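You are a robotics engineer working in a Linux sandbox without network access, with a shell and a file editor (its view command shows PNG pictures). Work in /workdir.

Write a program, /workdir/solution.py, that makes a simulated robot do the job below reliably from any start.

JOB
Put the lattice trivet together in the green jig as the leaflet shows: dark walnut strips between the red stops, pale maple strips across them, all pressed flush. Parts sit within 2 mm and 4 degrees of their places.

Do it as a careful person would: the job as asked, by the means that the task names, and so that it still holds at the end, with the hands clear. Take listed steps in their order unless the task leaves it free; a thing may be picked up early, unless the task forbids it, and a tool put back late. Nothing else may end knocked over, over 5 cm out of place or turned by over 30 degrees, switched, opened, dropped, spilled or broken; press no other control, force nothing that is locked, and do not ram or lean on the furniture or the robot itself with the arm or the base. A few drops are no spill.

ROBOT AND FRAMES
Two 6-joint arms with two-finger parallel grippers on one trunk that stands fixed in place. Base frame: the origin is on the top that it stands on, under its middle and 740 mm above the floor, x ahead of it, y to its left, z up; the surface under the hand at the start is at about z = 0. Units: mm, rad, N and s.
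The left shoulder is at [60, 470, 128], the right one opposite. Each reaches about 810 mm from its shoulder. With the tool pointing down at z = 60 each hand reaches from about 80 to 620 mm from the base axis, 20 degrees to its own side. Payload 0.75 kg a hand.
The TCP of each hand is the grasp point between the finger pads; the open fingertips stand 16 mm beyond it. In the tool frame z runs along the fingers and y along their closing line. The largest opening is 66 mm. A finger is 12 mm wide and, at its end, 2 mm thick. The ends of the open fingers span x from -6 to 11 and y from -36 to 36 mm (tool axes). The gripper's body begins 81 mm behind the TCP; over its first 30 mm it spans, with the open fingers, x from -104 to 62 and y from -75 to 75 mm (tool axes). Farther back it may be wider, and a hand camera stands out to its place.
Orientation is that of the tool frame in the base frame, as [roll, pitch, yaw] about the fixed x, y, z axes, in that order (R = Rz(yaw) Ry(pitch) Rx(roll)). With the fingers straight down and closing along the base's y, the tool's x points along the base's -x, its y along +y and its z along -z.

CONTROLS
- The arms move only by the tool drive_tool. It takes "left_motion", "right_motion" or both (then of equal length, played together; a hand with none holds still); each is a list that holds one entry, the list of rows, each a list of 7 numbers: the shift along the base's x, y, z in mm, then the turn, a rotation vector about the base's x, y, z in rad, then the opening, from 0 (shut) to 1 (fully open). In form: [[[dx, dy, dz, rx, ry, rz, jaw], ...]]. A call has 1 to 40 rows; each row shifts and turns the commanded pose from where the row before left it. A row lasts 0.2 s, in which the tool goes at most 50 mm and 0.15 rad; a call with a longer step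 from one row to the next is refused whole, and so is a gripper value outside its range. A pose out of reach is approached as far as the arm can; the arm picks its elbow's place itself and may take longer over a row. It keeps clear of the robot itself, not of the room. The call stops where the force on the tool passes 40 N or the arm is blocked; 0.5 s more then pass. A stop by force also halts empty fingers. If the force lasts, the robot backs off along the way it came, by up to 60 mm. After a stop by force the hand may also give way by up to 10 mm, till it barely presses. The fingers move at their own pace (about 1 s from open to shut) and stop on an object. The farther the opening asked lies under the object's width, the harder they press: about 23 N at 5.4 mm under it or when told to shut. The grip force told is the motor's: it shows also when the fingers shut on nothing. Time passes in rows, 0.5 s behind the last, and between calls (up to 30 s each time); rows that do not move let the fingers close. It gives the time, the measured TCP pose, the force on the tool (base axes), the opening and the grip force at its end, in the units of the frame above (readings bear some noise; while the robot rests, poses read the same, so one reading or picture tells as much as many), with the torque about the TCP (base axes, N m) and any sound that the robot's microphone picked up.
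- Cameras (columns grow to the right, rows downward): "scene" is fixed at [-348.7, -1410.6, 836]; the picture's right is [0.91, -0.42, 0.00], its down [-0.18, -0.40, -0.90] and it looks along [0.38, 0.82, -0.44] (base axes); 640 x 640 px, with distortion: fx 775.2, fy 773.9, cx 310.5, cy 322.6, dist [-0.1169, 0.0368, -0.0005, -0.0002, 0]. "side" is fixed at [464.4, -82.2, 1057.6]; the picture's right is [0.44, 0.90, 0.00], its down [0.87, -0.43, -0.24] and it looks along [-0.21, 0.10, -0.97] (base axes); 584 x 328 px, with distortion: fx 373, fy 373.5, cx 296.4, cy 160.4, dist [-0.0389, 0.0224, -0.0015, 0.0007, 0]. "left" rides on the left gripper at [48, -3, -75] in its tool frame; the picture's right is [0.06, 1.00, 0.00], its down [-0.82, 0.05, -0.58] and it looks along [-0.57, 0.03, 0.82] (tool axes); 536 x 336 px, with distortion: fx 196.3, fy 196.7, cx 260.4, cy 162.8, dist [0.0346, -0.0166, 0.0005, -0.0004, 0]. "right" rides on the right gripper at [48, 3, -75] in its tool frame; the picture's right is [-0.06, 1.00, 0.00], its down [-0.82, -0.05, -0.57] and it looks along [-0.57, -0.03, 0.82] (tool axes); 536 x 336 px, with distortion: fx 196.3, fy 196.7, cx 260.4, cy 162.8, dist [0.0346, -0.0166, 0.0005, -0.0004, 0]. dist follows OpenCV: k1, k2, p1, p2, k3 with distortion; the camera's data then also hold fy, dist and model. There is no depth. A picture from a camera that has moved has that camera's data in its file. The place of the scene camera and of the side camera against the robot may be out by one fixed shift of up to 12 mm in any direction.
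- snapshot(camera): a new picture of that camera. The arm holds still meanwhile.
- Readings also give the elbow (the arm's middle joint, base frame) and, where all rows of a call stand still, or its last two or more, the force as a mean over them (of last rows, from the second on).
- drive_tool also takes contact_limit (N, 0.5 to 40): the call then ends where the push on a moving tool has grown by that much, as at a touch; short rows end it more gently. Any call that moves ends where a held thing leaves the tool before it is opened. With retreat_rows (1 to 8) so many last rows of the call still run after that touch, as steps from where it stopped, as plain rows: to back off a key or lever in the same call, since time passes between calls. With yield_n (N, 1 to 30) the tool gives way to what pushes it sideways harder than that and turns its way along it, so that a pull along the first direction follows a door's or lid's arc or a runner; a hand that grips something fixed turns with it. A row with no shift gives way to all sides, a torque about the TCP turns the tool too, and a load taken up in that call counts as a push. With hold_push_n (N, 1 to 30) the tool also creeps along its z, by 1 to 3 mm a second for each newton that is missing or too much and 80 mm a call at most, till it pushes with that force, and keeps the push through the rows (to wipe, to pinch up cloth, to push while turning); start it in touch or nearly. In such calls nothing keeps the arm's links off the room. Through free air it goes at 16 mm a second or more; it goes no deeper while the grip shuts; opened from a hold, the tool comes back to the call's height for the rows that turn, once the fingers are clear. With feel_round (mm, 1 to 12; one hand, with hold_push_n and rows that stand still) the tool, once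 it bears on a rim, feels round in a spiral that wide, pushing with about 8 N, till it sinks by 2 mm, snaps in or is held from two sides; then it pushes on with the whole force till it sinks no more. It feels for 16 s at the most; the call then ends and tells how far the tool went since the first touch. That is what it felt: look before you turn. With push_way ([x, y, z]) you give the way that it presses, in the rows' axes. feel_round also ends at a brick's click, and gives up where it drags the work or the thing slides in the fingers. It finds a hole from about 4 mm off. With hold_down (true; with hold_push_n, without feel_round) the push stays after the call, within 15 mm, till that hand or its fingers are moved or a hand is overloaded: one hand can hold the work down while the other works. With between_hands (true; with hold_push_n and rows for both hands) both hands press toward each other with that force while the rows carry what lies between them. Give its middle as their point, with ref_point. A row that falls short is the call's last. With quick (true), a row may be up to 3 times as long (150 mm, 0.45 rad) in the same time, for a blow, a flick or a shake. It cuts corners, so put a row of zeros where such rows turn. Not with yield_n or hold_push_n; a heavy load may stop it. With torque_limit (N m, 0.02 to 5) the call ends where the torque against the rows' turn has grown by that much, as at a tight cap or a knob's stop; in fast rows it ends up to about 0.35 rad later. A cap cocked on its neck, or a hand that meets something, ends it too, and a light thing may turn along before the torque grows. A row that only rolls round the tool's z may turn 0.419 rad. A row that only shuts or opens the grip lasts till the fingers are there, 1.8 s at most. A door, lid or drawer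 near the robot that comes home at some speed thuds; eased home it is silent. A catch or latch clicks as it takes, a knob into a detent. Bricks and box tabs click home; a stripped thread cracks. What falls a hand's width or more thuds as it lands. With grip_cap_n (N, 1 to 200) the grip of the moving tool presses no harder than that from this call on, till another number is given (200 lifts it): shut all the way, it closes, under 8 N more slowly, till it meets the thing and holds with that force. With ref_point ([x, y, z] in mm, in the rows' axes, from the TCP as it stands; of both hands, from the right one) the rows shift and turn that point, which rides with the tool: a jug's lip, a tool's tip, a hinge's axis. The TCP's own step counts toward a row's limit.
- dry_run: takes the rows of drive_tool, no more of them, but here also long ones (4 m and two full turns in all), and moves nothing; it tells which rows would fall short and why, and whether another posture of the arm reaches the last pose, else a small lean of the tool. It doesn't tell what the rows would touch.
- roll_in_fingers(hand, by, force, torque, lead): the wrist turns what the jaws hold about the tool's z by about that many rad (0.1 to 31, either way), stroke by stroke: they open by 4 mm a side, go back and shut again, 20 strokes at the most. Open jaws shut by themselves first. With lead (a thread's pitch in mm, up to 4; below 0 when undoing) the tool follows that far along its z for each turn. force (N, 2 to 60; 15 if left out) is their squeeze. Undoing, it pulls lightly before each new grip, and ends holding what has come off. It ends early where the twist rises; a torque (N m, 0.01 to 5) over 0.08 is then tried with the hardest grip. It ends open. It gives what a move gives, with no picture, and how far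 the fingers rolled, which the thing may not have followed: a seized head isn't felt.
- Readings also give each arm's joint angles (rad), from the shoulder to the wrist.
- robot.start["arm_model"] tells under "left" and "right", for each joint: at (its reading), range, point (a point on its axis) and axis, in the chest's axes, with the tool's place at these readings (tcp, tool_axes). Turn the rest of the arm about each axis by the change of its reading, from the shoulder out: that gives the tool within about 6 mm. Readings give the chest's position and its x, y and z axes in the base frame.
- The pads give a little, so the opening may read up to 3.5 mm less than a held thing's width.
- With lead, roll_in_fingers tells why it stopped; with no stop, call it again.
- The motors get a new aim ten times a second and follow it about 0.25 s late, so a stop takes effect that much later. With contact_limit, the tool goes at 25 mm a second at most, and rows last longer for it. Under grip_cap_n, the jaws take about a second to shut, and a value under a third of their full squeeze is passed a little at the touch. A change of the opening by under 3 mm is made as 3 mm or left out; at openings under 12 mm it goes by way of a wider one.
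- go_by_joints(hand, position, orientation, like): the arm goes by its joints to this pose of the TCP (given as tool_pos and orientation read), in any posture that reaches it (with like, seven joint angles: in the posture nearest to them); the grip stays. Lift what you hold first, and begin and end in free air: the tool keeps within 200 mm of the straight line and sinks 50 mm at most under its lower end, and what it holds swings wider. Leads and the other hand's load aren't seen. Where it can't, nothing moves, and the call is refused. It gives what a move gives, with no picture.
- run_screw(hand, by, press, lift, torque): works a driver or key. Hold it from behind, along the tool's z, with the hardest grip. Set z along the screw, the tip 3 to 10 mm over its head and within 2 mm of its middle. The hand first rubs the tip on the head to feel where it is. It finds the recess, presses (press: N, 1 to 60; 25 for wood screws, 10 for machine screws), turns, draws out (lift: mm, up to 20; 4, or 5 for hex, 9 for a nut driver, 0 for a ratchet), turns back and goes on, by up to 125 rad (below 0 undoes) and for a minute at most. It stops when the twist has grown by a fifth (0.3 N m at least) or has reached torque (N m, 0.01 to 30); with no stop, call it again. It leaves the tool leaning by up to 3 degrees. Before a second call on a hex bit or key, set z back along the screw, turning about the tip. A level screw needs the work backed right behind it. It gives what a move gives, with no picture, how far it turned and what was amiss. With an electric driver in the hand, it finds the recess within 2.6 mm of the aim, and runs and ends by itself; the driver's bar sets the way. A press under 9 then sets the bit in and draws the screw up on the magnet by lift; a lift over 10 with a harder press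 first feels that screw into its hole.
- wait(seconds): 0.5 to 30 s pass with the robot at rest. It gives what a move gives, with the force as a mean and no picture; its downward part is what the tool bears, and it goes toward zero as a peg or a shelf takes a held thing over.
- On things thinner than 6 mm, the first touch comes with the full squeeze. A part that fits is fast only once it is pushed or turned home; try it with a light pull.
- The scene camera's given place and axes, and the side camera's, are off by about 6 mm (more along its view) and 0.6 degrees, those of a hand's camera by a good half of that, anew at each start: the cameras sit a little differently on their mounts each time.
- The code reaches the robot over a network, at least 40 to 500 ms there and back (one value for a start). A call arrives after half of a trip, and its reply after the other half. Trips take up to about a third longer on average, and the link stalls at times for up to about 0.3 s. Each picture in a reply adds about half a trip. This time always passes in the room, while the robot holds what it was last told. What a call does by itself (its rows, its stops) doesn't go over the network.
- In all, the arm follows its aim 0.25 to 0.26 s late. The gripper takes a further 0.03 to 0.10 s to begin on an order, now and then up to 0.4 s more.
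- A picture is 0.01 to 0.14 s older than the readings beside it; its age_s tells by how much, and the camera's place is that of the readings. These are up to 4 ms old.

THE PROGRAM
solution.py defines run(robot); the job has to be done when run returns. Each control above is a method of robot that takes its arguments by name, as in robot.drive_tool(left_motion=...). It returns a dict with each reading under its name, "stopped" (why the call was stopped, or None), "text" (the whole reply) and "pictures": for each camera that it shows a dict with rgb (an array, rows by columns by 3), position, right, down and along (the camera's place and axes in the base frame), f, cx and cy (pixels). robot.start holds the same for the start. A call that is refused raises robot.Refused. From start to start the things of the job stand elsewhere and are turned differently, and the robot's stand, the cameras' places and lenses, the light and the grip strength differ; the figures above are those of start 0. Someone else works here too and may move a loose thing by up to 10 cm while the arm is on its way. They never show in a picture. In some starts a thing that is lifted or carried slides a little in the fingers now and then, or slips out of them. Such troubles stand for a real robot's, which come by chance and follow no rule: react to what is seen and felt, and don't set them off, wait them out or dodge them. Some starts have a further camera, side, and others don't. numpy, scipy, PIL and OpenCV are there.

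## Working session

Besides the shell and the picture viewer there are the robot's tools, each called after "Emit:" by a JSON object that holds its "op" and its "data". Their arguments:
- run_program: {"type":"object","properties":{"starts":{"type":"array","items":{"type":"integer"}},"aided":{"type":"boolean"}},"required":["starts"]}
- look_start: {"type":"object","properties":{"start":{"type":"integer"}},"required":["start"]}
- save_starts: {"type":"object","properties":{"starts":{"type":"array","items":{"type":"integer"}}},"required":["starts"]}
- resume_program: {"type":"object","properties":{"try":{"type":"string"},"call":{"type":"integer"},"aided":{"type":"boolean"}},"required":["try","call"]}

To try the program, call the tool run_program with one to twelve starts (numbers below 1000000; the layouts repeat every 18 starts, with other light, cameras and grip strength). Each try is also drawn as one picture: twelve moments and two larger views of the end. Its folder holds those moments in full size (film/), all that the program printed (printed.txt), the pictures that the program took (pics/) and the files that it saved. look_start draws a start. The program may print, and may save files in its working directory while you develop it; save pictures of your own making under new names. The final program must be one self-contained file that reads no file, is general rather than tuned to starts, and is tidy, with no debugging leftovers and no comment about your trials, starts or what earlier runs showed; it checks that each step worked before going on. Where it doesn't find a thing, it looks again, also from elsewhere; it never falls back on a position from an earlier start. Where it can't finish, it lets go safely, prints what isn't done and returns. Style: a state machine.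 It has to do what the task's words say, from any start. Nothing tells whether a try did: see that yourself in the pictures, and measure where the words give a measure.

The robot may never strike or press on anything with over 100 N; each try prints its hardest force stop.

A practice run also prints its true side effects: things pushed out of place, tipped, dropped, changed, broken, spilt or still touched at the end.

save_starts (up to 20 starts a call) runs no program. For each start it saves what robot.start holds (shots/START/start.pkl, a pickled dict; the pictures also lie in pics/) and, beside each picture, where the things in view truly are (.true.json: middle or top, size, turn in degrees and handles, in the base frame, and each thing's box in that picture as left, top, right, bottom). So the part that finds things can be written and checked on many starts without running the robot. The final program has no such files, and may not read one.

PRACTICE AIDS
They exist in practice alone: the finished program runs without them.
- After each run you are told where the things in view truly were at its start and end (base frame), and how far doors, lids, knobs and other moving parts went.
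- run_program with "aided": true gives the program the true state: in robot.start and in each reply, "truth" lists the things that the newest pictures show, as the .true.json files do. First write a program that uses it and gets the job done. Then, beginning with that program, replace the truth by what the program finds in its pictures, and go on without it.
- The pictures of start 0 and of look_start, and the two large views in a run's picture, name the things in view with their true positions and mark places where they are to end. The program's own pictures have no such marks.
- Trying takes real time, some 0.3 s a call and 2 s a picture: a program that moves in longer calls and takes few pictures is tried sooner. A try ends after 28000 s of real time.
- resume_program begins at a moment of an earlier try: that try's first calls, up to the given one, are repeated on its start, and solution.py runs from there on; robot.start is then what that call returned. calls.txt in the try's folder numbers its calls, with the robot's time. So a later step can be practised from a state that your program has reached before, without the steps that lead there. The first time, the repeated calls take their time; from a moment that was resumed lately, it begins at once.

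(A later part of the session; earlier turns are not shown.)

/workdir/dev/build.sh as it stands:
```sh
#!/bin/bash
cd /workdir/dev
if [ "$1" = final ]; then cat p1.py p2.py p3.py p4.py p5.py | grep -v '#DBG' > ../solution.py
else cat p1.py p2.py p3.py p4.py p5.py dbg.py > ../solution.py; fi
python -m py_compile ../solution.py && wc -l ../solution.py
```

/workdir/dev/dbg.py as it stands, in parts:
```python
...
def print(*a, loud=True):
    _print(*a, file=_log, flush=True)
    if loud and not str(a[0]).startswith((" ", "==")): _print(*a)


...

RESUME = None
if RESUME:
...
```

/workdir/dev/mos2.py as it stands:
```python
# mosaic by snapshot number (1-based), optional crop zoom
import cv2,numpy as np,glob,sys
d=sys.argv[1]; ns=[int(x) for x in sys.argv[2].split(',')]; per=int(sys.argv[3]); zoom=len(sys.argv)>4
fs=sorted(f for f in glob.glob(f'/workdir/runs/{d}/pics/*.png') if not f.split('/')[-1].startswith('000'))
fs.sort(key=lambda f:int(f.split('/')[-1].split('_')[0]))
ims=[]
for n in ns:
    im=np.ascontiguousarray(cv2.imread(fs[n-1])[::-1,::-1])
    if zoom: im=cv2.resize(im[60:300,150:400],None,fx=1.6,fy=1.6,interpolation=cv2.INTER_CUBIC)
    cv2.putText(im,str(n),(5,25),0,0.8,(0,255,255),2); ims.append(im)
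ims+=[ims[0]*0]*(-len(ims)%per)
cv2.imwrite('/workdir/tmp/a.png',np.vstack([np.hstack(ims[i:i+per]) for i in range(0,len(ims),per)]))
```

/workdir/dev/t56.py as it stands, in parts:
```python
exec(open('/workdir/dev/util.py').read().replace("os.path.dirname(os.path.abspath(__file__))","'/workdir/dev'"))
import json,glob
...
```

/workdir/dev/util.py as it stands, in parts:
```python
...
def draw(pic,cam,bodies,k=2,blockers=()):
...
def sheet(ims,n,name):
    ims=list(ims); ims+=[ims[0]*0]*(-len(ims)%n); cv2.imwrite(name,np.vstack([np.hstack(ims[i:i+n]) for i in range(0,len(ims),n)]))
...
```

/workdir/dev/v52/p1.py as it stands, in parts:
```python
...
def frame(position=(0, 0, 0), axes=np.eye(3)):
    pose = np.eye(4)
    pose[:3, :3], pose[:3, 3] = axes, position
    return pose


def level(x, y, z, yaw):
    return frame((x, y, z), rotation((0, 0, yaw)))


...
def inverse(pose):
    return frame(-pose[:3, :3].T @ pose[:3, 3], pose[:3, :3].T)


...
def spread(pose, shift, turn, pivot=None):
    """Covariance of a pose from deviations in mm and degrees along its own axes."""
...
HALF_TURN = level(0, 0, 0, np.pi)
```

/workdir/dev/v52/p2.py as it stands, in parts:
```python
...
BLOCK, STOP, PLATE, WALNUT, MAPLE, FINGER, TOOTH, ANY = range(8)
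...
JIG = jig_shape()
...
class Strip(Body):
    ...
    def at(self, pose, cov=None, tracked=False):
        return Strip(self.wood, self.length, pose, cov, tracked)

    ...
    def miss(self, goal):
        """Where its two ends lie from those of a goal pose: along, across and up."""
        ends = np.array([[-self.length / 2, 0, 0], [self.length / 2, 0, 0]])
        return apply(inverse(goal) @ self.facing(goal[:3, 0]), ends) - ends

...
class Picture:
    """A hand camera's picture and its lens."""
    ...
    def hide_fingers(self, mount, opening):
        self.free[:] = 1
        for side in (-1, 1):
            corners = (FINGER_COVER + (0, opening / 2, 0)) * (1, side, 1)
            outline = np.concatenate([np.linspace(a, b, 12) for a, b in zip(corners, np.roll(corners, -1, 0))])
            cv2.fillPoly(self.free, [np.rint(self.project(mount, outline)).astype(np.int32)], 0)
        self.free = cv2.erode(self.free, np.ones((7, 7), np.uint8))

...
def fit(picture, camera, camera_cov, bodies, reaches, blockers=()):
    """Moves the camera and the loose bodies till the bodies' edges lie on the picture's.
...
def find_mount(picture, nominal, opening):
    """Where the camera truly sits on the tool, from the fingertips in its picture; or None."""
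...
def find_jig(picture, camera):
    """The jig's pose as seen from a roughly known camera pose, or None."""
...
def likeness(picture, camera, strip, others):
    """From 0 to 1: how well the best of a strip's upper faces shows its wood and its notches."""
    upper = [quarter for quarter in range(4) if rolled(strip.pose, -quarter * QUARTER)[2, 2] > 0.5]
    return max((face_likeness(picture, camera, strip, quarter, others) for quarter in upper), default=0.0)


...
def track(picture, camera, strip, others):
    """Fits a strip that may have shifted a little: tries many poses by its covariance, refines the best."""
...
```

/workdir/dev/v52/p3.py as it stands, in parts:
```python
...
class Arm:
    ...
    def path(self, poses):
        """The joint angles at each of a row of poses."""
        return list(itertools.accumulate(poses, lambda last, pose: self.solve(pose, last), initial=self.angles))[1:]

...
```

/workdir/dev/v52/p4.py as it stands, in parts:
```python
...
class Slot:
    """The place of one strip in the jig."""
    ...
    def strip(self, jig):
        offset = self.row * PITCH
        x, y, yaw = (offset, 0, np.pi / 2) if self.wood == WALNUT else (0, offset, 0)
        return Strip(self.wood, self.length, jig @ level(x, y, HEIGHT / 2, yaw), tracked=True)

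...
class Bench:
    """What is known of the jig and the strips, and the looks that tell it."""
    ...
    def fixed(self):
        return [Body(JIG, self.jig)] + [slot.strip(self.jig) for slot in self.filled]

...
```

View /workdir/tmp/a.png

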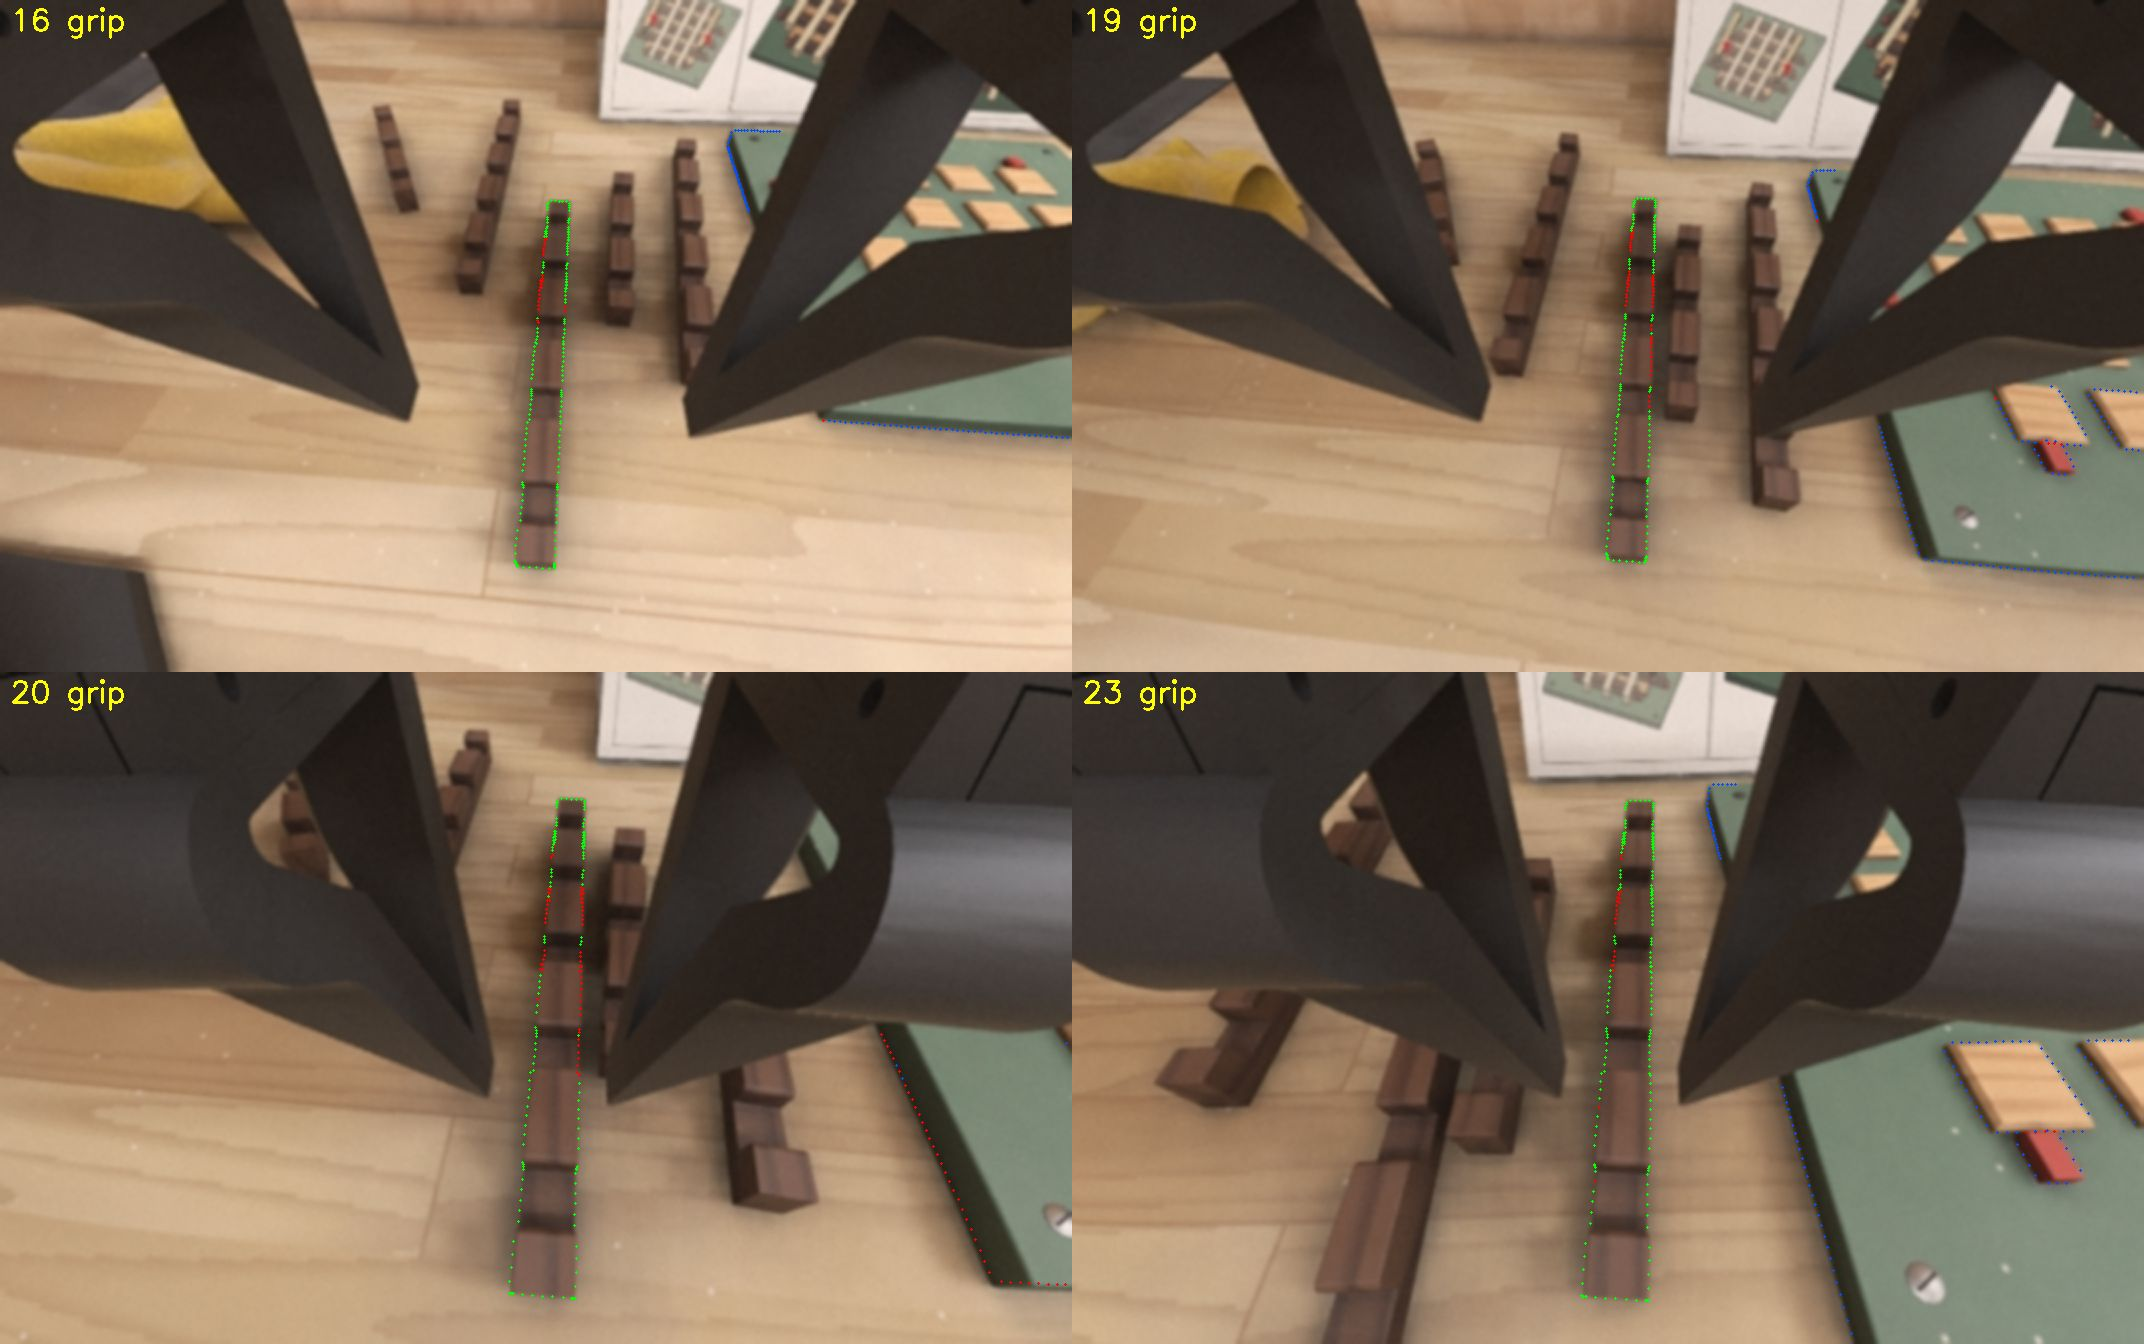

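```bash
cd /workdir; cat dev/util.py | head -60; cat runs/053_start620/pics/216_left.json 2>/dev/null | head -30; ls runs/053_start620/pics | sort -n | sed -n '105,125p'; grep -n "def picture" -A14 dev/p3.py; grep -n "read_mount" dev/p3.py
```

```text
import pickle, time, sys, os
_d=os.path.dirname(os.path.abspath(__file__))
for f in ('p1','p2','p3','p4','p5'):
    if os.path.exists(f'{_d}/{f}.py'): exec(compile(open(f'{_d}/{f}.py').read(),f'{_d}/{f}.py','exec'),globals())
np.set_printoptions(precision=2,suppress=True,linewidth=200)
def rpose(r,h): return frame(r[h+'_tool_pos'],Rotation.from_euler('xyz',r[h+'_orientation']).as_matrix())
def draw(pic,cam,bodies,k=2,blockers=()):
    im=cv2.resize(pic.rgb[:,:,::-1].astype(np.uint8),None,fx=k,fy=k,interpolation=cv2.INTER_CUBIC)
    m=cv2.resize(pic.free,None,fx=k,fy=k,interpolation=cv2.INTER_NEAREST)==0; im[m]=im[m]*0.7+np.array([60,0,0])
    for b in bodies:
        i,px,n,kk,w=visible_edges(pic,cam,b,[*bodies,*blockers])
        if not len(i): continue
        t,f=pic.find_edges(px,n,kk,2.5); ok=f&(np.linalg.norm(t-px,axis=1)<1)
        for p,o in zip(px,ok): cv2.circle(im,tuple(np.rint((p+.5)*k-.5).astype(int)),1 if k>1 else 0,(255,80,0) if o else (0,0,255),-1)
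    return np.ascontiguousarray(im[::-1,::-1])
def sheet(ims,n,name):
    ims=list(ims); ims+=[ims[0]*0]*(-len(ims)%n); cv2.imwrite(name,np.vstack([np.hstack(ims[i:i+n]) for i in range(0,len(ims),n)]))
class DEBUG:
    look=show=note=staticmethod(lambda *a,**k:None)
217_left.json
217_left.png
224_left.json
224_left.png
227_left.json
227_left.png
236_left.json
236_left.png
243_left.json
243_left.png
252_left.json
252_left.png
256_left.json
256_left.png
263_right.json
263_right.png
268_left.json
268_left.png
272_left.json
272_left.png
275_left.json
72:    def picture(self):
73-        """A new picture of the hand camera.  Its place tells how far the arm has crept."""
74-        picture = Picture(self.robot.snapshot(camera=self.hand)["pictures"][self.hand])
75-        self.refine(picture.read_pose @ inverse(self.read_mount))
76-        if self.mount is not None:
77-            picture.hide_fingers(self.mount, self.width)
78-        return picture
79-
80-    def forward(self, angles):
81-        """The tool's pose at these joint angles, and how each joint changes it."""
82-        chain, points, axes = np.eye(4), [], []
83-        for point, axis, angle in zip(self.points, self.axes, angles - self.home):
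84-            points.append(apply(chain, point))
85-            axes.append(chain[:3, :3] @ axis)
86-            turn = rotation(axis * angle)
56:        self.read_mount = inverse(self.read_pose) @ Picture(robot.start["pictures"][hand]).read_pose
75:        self.refine(picture.read_pose @ inverse(self.read_mount))
```

```bash
cd /workdir; cat > dev/t70.py <<'E'
exec(open('/workdir/dev/util.py').read().replace("os.path.dirname(os.path.abspath(__file__))","'/workdir/dev'"))
import json,glob
d='/workdir/runs/053_start620/pics/'
fs=sorted(f for f in glob.glob(d+'*.png') if not f.split('/')[-1].startswith('000'))
fs.sort(key=lambda f:int(f.split('/')[-1].split('_')[0]))
print(open(fs[53][:-4]+'.json').read()[:900])
E
python dev/t70.py; sed -n 192,203p dev/p2.py; sed -n 45,72p dev/p3.py
```

```text
{"position": [383.6, 148.0, 254.4], "right": [0.9984, 0.0113, -0.0559], "down": [0.0367, -0.8766, 0.4797], "along": [-0.0436, -0.4809, -0.8757], "f": 196.3, "cx": 260.4, "cy": 162.8, "fy": 196.7, "dist": [0.0346, -0.0166, 0.0005, -0.0004, 0], "model": "radial", "age_s": 0.121}
class Picture:
    """A hand camera's picture and its lens."""

    def __init__(self, data):
        self.rgb = cv2.GaussianBlur(data["rgb"].astype(np.float32), (0, 0), 0.6)
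        self.focal = np.array([data["f"], data.get("fy", data["f"])])
        self.middle = np.array([data["cx"], data["cy"]])
        self.dist = np.array(data.get("dist", np.zeros(5)), float)
        axes = np.array([data["right"], data["down"], data["along"]]).T
        self.read_pose = frame(data["position"], Rotation.from_matrix(axes).as_matrix())
        self.free = np.ones(self.rgb.shape[:2], np.uint8)

        self.axes = np.array(model["axis"])[JOINTS]
        self.axes /= np.linalg.norm(self.axes, axis=1)[:, None]
        self.home = np.array(model["at"])[JOINTS]
        self.home_pose = frame(model["tcp"] + chest, Rotation.from_matrix(np.array(model["tool_axes"]).T).as_matrix())
        self.shoulder = self.points[1]
        self.side = np.sign(self.shoulder[1])
        self.offsets, self.error = np.zeros(6), np.zeros(6)
        self.sag, self.band = np.array([[0, -14, -10, 0, 0, 0], [5, 9, 6, 2, 2, 4]]) * 1e-3
        self.lag_cov = np.diag((LAG_DRIFT / 2) ** 2)
        self.take(robot.start)
        self.command, self.opening = self.angles, FULL_OPENING
        self.read_mount = inverse(self.read_pose) @ Picture(robot.start["pictures"][hand]).read_pose
        self.mount = None

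    def take(self, reply):
        self.angles = np.array(reply[self.hand + "_joint angles"])[JOINTS]
        self.width = reply[self.hand + "_width"]
        self.force = np.array(reply[self.hand + "_ft_force"])
        self.refine(frame(reply[self.hand + "_tool_pos"],
                          Rotation.from_euler("xyz", reply[self.hand + "_orientation"]).as_matrix()))

    def refine(self, read_pose):
        """Makes the joint angles agree with a reading of the tool's pose, which is finer than theirs."""
        self.read_pose = read_pose
        pose, slopes = self.forward(self.angles)
        self.angles = self.angles + np.linalg.solve(slopes, gap(read_pose, pose))

    def picture(self):
```

```bash
cd /workdir; cat > dev/t70.py <<'E'
exec(open('/workdir/dev/util.py').read().replace("os.path.dirname(os.path.abspath(__file__))","'/workdir/dev'"))
import json,glob
d='/workdir/runs/053_start620/pics/'
fs=sorted(f for f in glob.glob(d+'*.png') if not f.split('/')[-1].startswith('000'))
fs.sort(key=lambda f:int(f.split('/')[-1].split('_')[0]))
def nominal(hand):
    s=1 if hand=='left' else -1
    ax=np.array([[.06*s,1,0],[-.82,.05*s,-.58],[-.57,.03*s,.82]]).T
    return frame((48,-3*s,-75),Rotation.from_matrix(ax).as_matrix())
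def load(n,width=66):
    f=fs[n-1]; data=json.load(open(f[:-4]+'.json')); data['rgb']=cv2.imread(f)[:,:,::-1]
    p=Picture(data); hand='left' if 'left' in f else 'right'
    m=find_mount(p,nominal(hand),width); m=nominal(hand) if m is None else m
    p.hide_fingers(m,width); return p
ims=[]
for n in map(int,sys.argv[1].split(',')):
    p=load(n); jig=find_jig(p,p.read_pose)
    if jig is None: print(n,'no jig'); continue
    jig=jig if jig[0,0]>0 else jig@HALF_TURN
    J=level(371,30,12,0); cam=J@inverse(jig)@p.read_pose
    b=Bench([]); b.jig=J; b.filled=[Slot(WALNUT,r) for r in (0,-1,1)]
    bodies=b.fixed(); cam=fit(p,cam,spread(cam,2.5,.7),bodies,(7,5,3,2.5))
    print(n,fs[n-1][-12:],[(x.shown,round(x.support,2)) for x in bodies],'bench',p.bench_colour)
    ss=[]
    for slot in b.filled:
        w=slot.strip(J); others=[x for x in b.fixed() if not np.allclose(x.pose,w.pose) or x.shape is JIG]
        s=track(p,cam,w.at(w.pose,spread(w.pose,(.3,.8,2),(1,1.5,.5))),others); 
        seen=[]
        o=p.is_wood
        def spy(wood,col,light=1.0):
            r,g,bl=np.median(col.reshape(-1,3),axis=0)/p.bench_colour; seen.append((round(float(g),2),round(float(r*bl/g/g),3))); return o(wood,col,light)
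        p.is_wood=spy; s.likeness=likeness(p,cam,s,others); p.is_wood=o
        print('   ',slot.row,s.shown,round(s.support,2),'like',round(s.likeness,2),seen,s.miss(w.pose).ravel()); ss.append(s)
    ims.append(draw(p,cam,[bodies[0]]+ss))
sheet(ims,2,'/workdir/tmp/a.png')
E
python dev/t70.py 54,55,56,57
```

```text
54 252_left.png [(731, 0.97), (121, 0.92), (109, 0.94), (108, 0.68)] bench [227.63 198.11 174.65]
    0 128 0.95 like 0.97 [(0.58, 1.128)] [-0.02  0.67 -0.5  -0.02  0.26 -0.73]
    -1 109 0.93 like 0.74 [(0.57, 1.12)] [ 0.   -0.3  -0.65  0.    0.07 -0.52]
    1 159 0.98 like 0.98 [(0.52, 1.139)] [-0.55 -0.04  5.07 -0.56  0.57  3.97]
55 256_left.png [(638, 0.97), (110, 0.96), (87, 0.94), (121, 0.63)] bench [215.32 183.55 150.01]
    0 110 0.98 like 0.75 [(0.58, 1.204)] [-0.2   0.61 -0.2  -0.2   0.8  -1.24]
    -1 88 0.93 like 0.9 [(0.57, 1.171)] [-0.01  0.13 -1.39 -0.02  0.63 -0.26]
    1 155 0.93 like 0.91 [(0.52, 1.2)] [-1.2  -1.    3.57 -1.21  0.46  3.9 ]
56 63_right.png [(713, 0.98), (125, 0.95), (105, 1.0), (110, 0.83)] bench [214.9  190.06 154.53]
    0 126 0.98 like 0.95 [(0.48, 1.164)] [-0.13  0.53 -2.57 -0.14 -0.37 -0.51]
    -1 110 1.0 like 0.95 [(0.47, 1.134)] [-0.12 -0.04 -1.36 -0.13  0.24  0.05]
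    1 107 0.99 like 0.9 [(0.45, 1.141)] [-0.16 -1.88 -0.4  -0.17  0.37 -0.7 ]
57 268_left.png [(595, 0.98), (109, 0.82), (189, 0.75), (60, 0.73)] bench [223.8  196.07 174.96]
    0 109 0.81 like 0.95 [(0.56, 1.107)] [-0.17 -0.26 -0.29 -0.17 -0.63 -0.38]
    -1 123 0.95 like 0.93 [(0.55, 1.104)] [ 0.11 -0.13 -1.35  0.09  0.76 -3.41]
    1 77 0.93 like 0.78 [(0.49, 1.073)] [-0.55 -1.01  3.02 -0.56  1.05  1.99]
```

View /workdir/tmp/a.png

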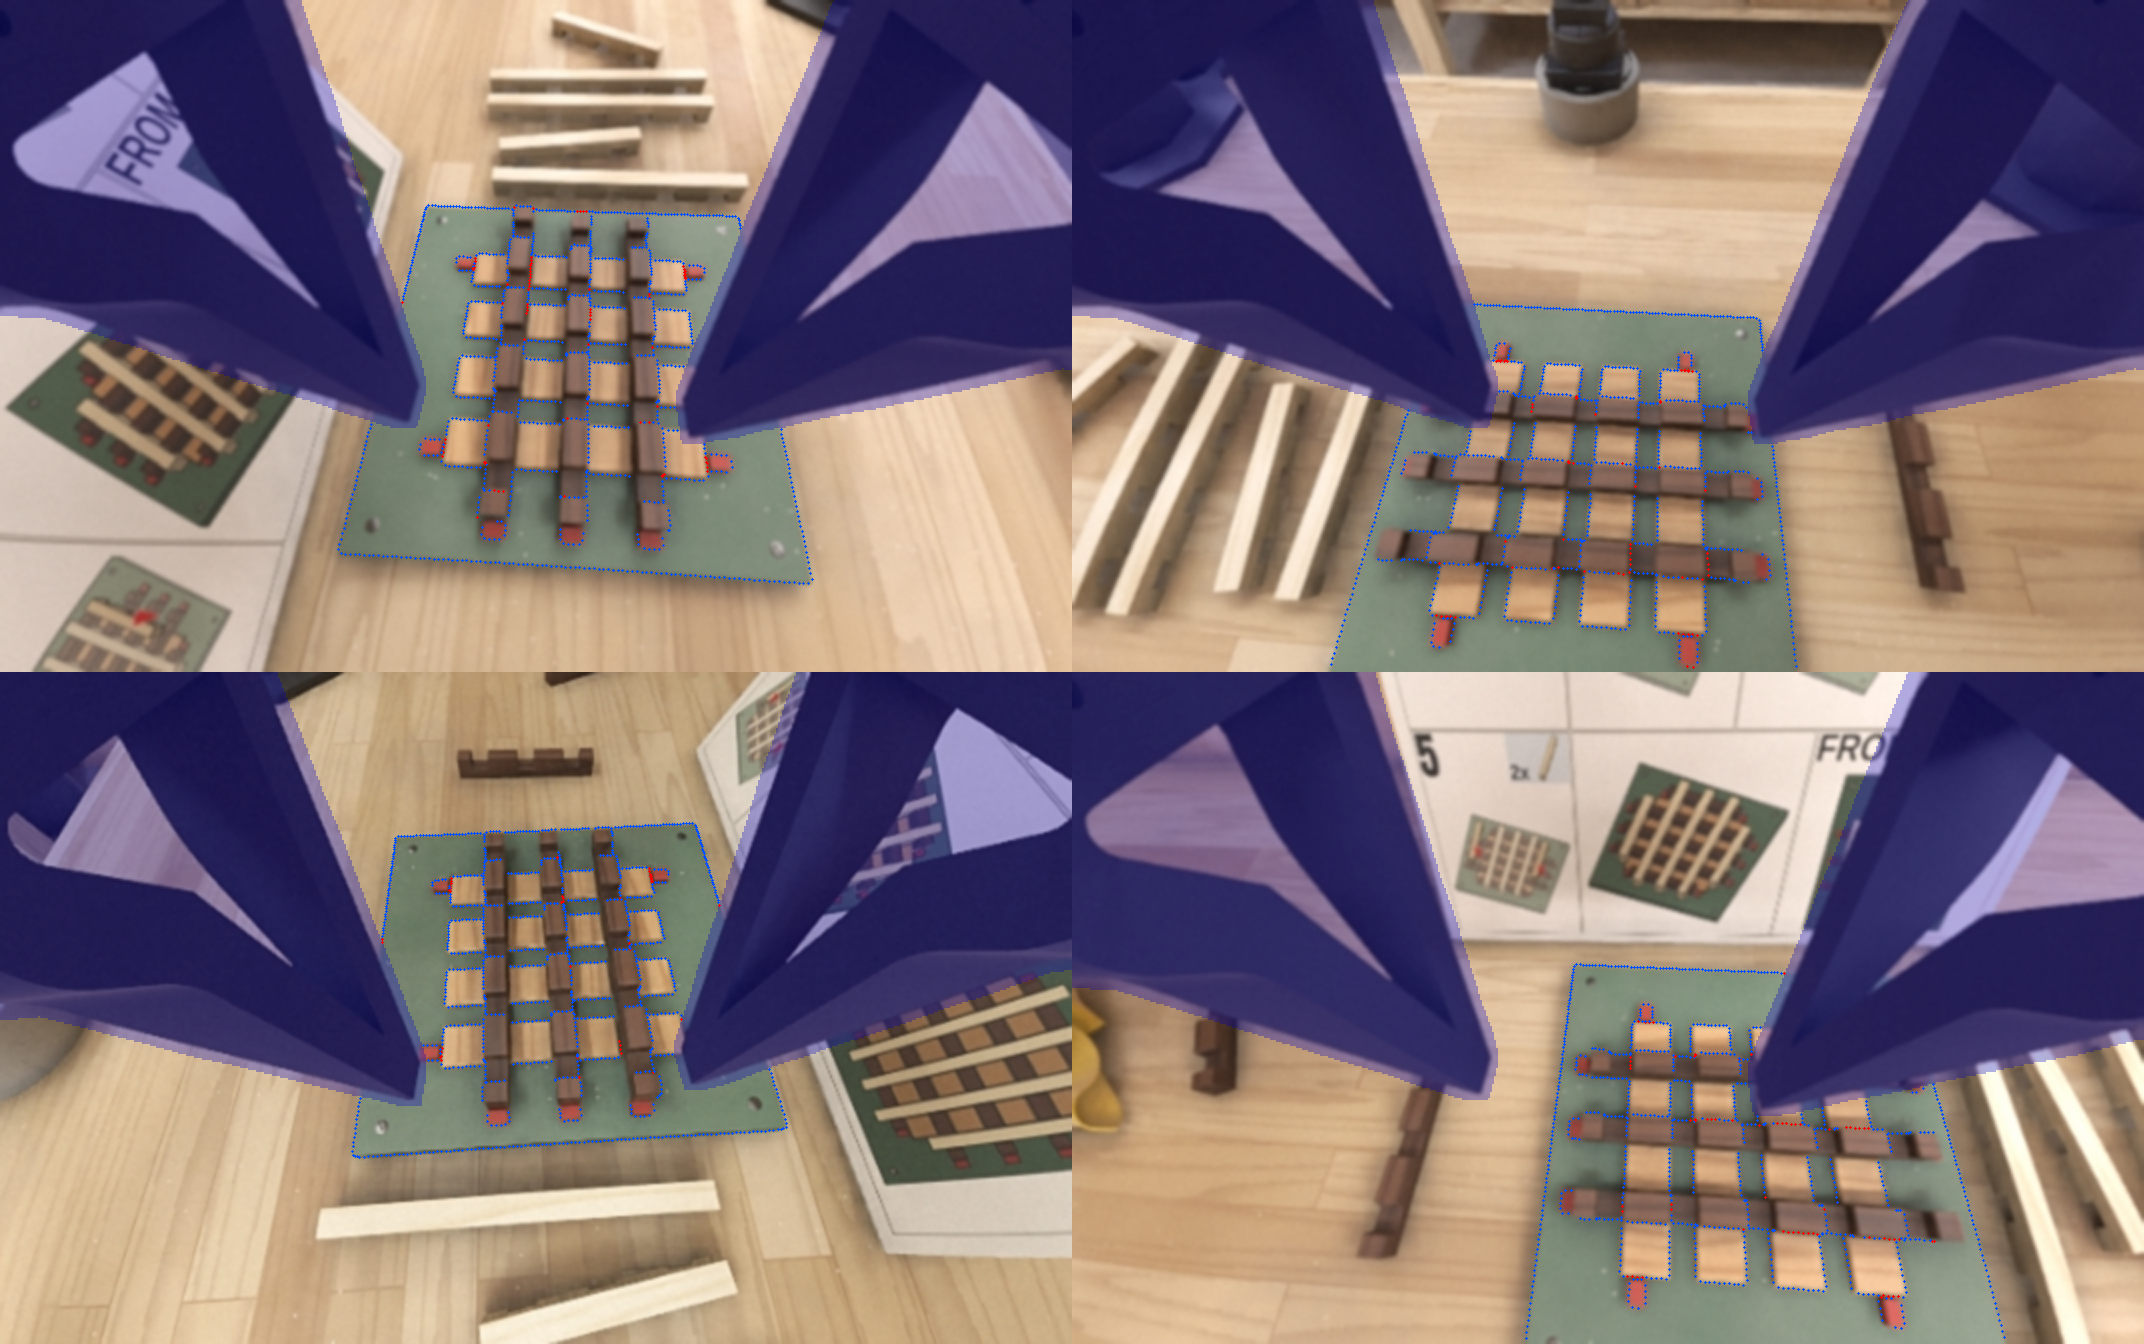

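```bash
cd /workdir; python dev/mos2.py 053_start620 80,81,82,83,84,85,110,111,112,113,114,115 3; sed -n '300,326p;400,436p' runs/053_start620/calls.txt | tr '\n' ';'
```

```text
300 609.7 s snapshot;301 620.5 s dry_run;302 625.2 s drive_tool;303 625.5 s snapshot;304 634.4 s dry_run;305 639.1 s drive_tool;306 639.4 s dry_run;307 644.1 s drive_tool;308 644.3 s snapshot;309 649.0 s dry_run;310 649.2 s dry_run;311 652.1 s drive_tool;312 652.3 s snapshot;313 656.1 s drive_tool;314 656.3 s snapshot;315 659.1 s drive_tool;316 659.3 s snapshot;317 661.8 s dry_run;318 663.9 s drive_tool;319 664.1 s snapshot;320 675.0 s dry_run;321 679.7 s drive_tool;322 680.0 s dry_run;323 685.0 s drive_tool;324 685.2 s snapshot;325 695.3 s dry_run;326 700.0 s drive_tool;400 926.5 s snapshot;401 934.5 s dry_run;402 938.3 s drive_tool;403 938.5 s dry_run;404 943.2 s drive_tool;405 943.4 s snapshot;406 947.0 s dry_run;407 949.0 s drive_tool;408 949.1 s snapshot;409 950.9 s dry_run;410 953.8 s drive_tool;411 954.0 s snapshot;412 956.3 s drive_tool;413 957.9 s drive_tool;414 959.2 s drive_tool;415 960.5 s drive_tool;416 961.7 s drive_tool;417 963.5 s drive_tool;418 963.7 s dry_run;419 968.9 s drive_tool;420 969.1 s dry_run;421 973.0 s drive_tool;422 973.2 s snapshot;423 975.5 s drive_tool;424 977.7 s drive_tool;425 979.2 s drive_tool;426 980.5 s drive_tool;427 981.8 s drive_tool;428 983.0 s drive_tool;429 984.7 s drive_tool;430 984.9 s dry_run;431 990.0 s drive_tool;432 990.3 s snapshot;433 992.5 s dry_run;434 992.7 s dry_run;435 997.4 s drive_tool;436 997.6 s snapshot;
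```

View /workdir/tmp/a.png

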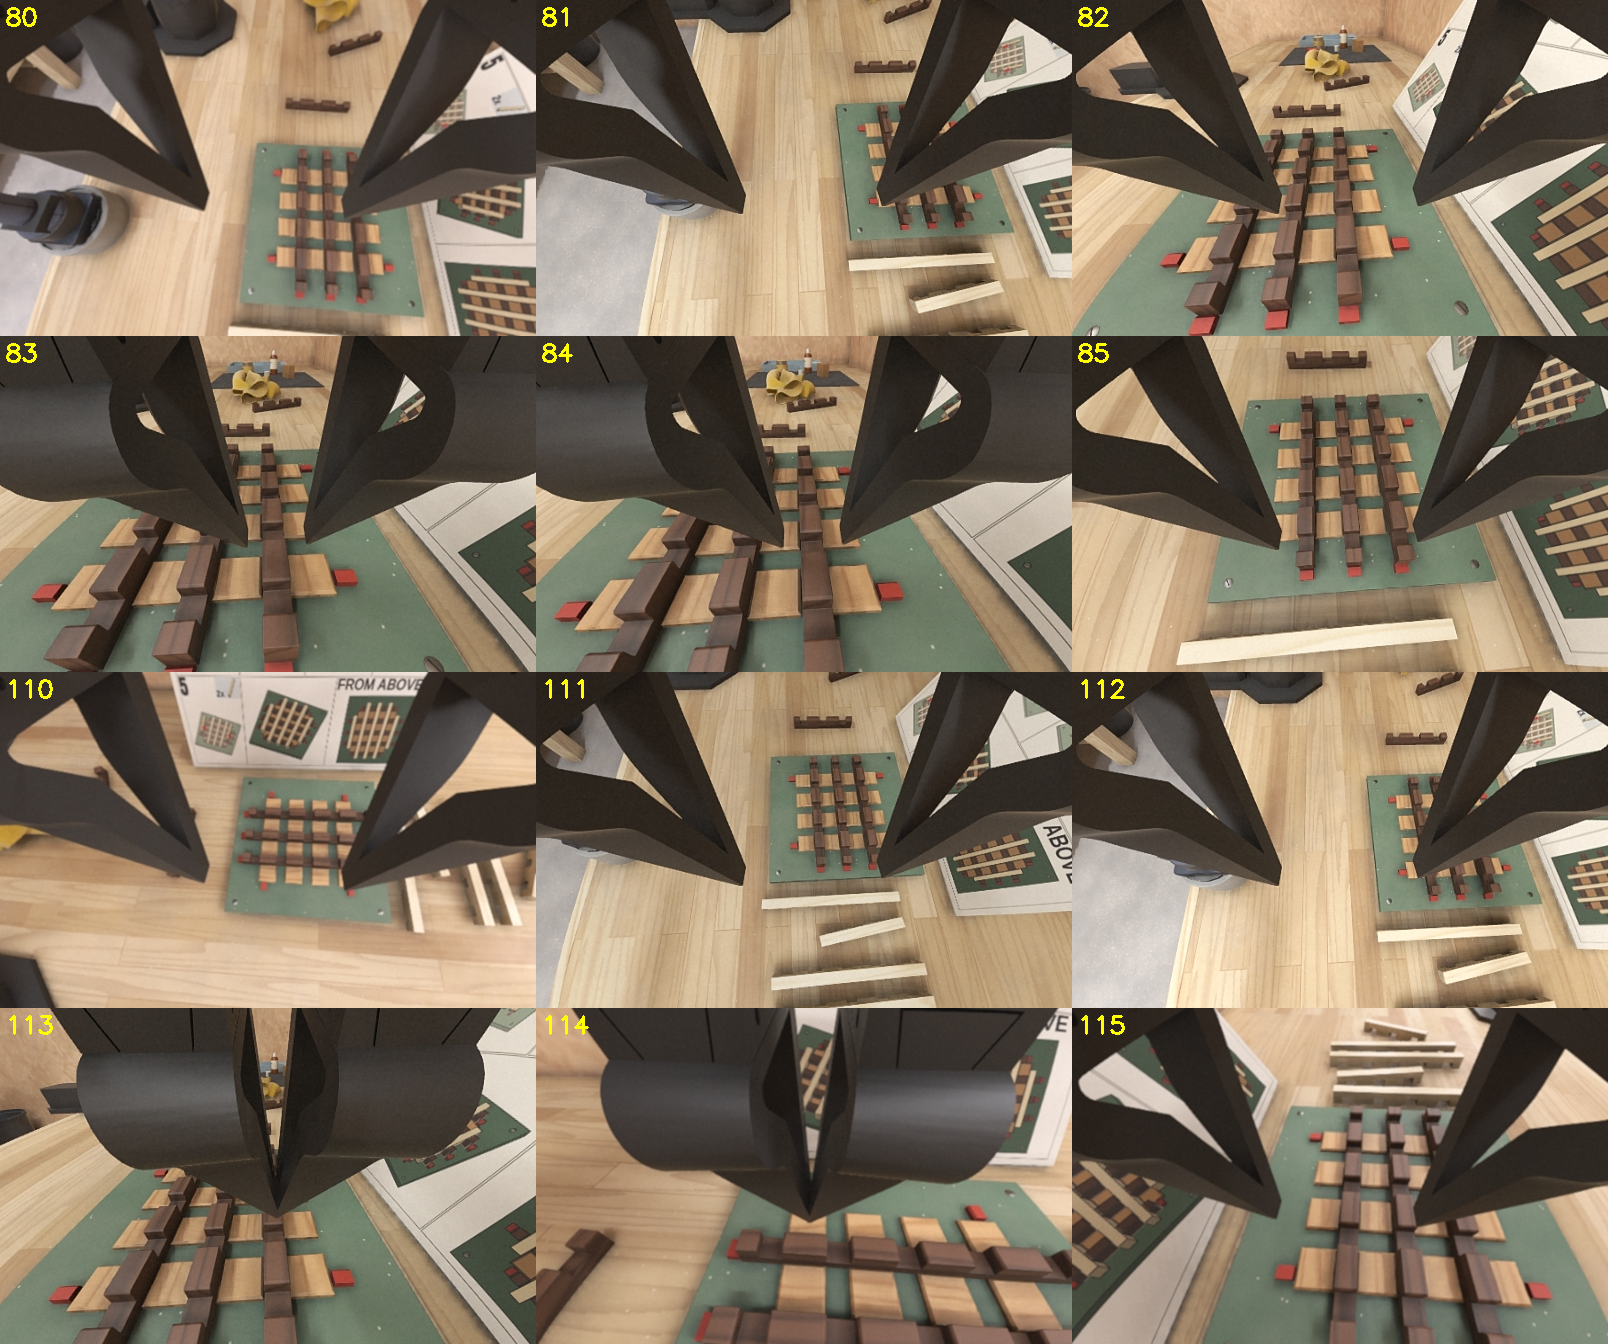

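```bash
cd /workdir; sed -i 's/^RESUME = None/RESUME = [(3, 0), (3, -1)]/' dev/dbg.py; dev/build.sh
```

```text
2044 ../solution.py
```

Emit:
{"op": "resume_program", "data": {"try": "053_start620", "call": 215, "aided": true}}

```text
start 620: the program ran to its end; ended at 686 s after 189 calls; force stops 0; side effects: none; picture: runs/055_start620/film.png
truly, at the start (base frame, mm): long walnut strip middle [363.0, 202.0, 9.0], turned -4.0 degrees; long walnut strip middle [279.0, 283.0, 9.0], turned 1.0 degrees; long walnut strip middle [416.0, 335.0, 9.0], turned 1.0 degrees; short walnut strip middle [357.0, 245.0, 9.0], turned -2.0 degrees; short walnut strip middle [442.0, 417.0, 9.0], turned 25.0 degrees; long maple strip middle [341.0, -127.0, 9.0], turned 0.0 degrees; long maple strip middle [357.0, -225.0, 9.0], turned 2.0 degrees; long maple strip middle [359.0, -264.0, 9.0], turned 2.0 degrees; short maple strip middle [382.0, -173.0, 9.0], turned 9.0 degrees; short maple strip middle [350.0, -337.0, 9.0], turned -27.0 degrees; leaflet middle [622.0, 52.0, 133.0], turned -89.0 degrees; buffing cloth middle [390.0, 565.0, 21.0], its own corners [[401.0, 562.0, 1.0], [413.0, 639.0, 1.0], [317.0, 579.0, 1.0], [355.0, 445.0, 10.0]], 19% lying open
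truly, at the end (base frame, mm): long walnut strip middle [371.0, 30.0, 21.0], turned -90.0 degrees; long walnut strip middle [329.0, 30.0, 21.0], turned -90.0 degrees; long walnut strip middle [413.0, 30.0, 21.0], turned -90.0 degrees; short walnut strip middle [287.0, 30.0, 21.0], turned -90.0 degrees; short walnut strip middle [455.0, 30.0, 21.0], turned -90.0 degrees; long maple strip middle [341.0, -127.0, 9.0], turned 0.0 degrees; long maple strip middle [357.0, -225.0, 9.0], turned 2.0 degrees; long maple strip middle [171.0, -209.0, 9.0], turned 89.0 degrees; short maple strip middle [382.0, -173.0, 9.0], turned 9.0 degrees; short maple strip middle [350.0, -337.0, 9.0], turned -27.0 degrees; buffing cloth middle [390.0, 565.0, 21.0], its own corners [[401.0, 562.0, 1.0], [413.0, 639.0, 1.0], [317.0, 579.0, 1.0], [355.0, 445.0, 10.0]], 19% lying open; tread board middle [246.0, -686.0, 9.0], turned -1.0 degrees; leg board middle [301.0, -855.0, 60.0], turned -92.0 degrees
All ten strips lie flush in their places.
```

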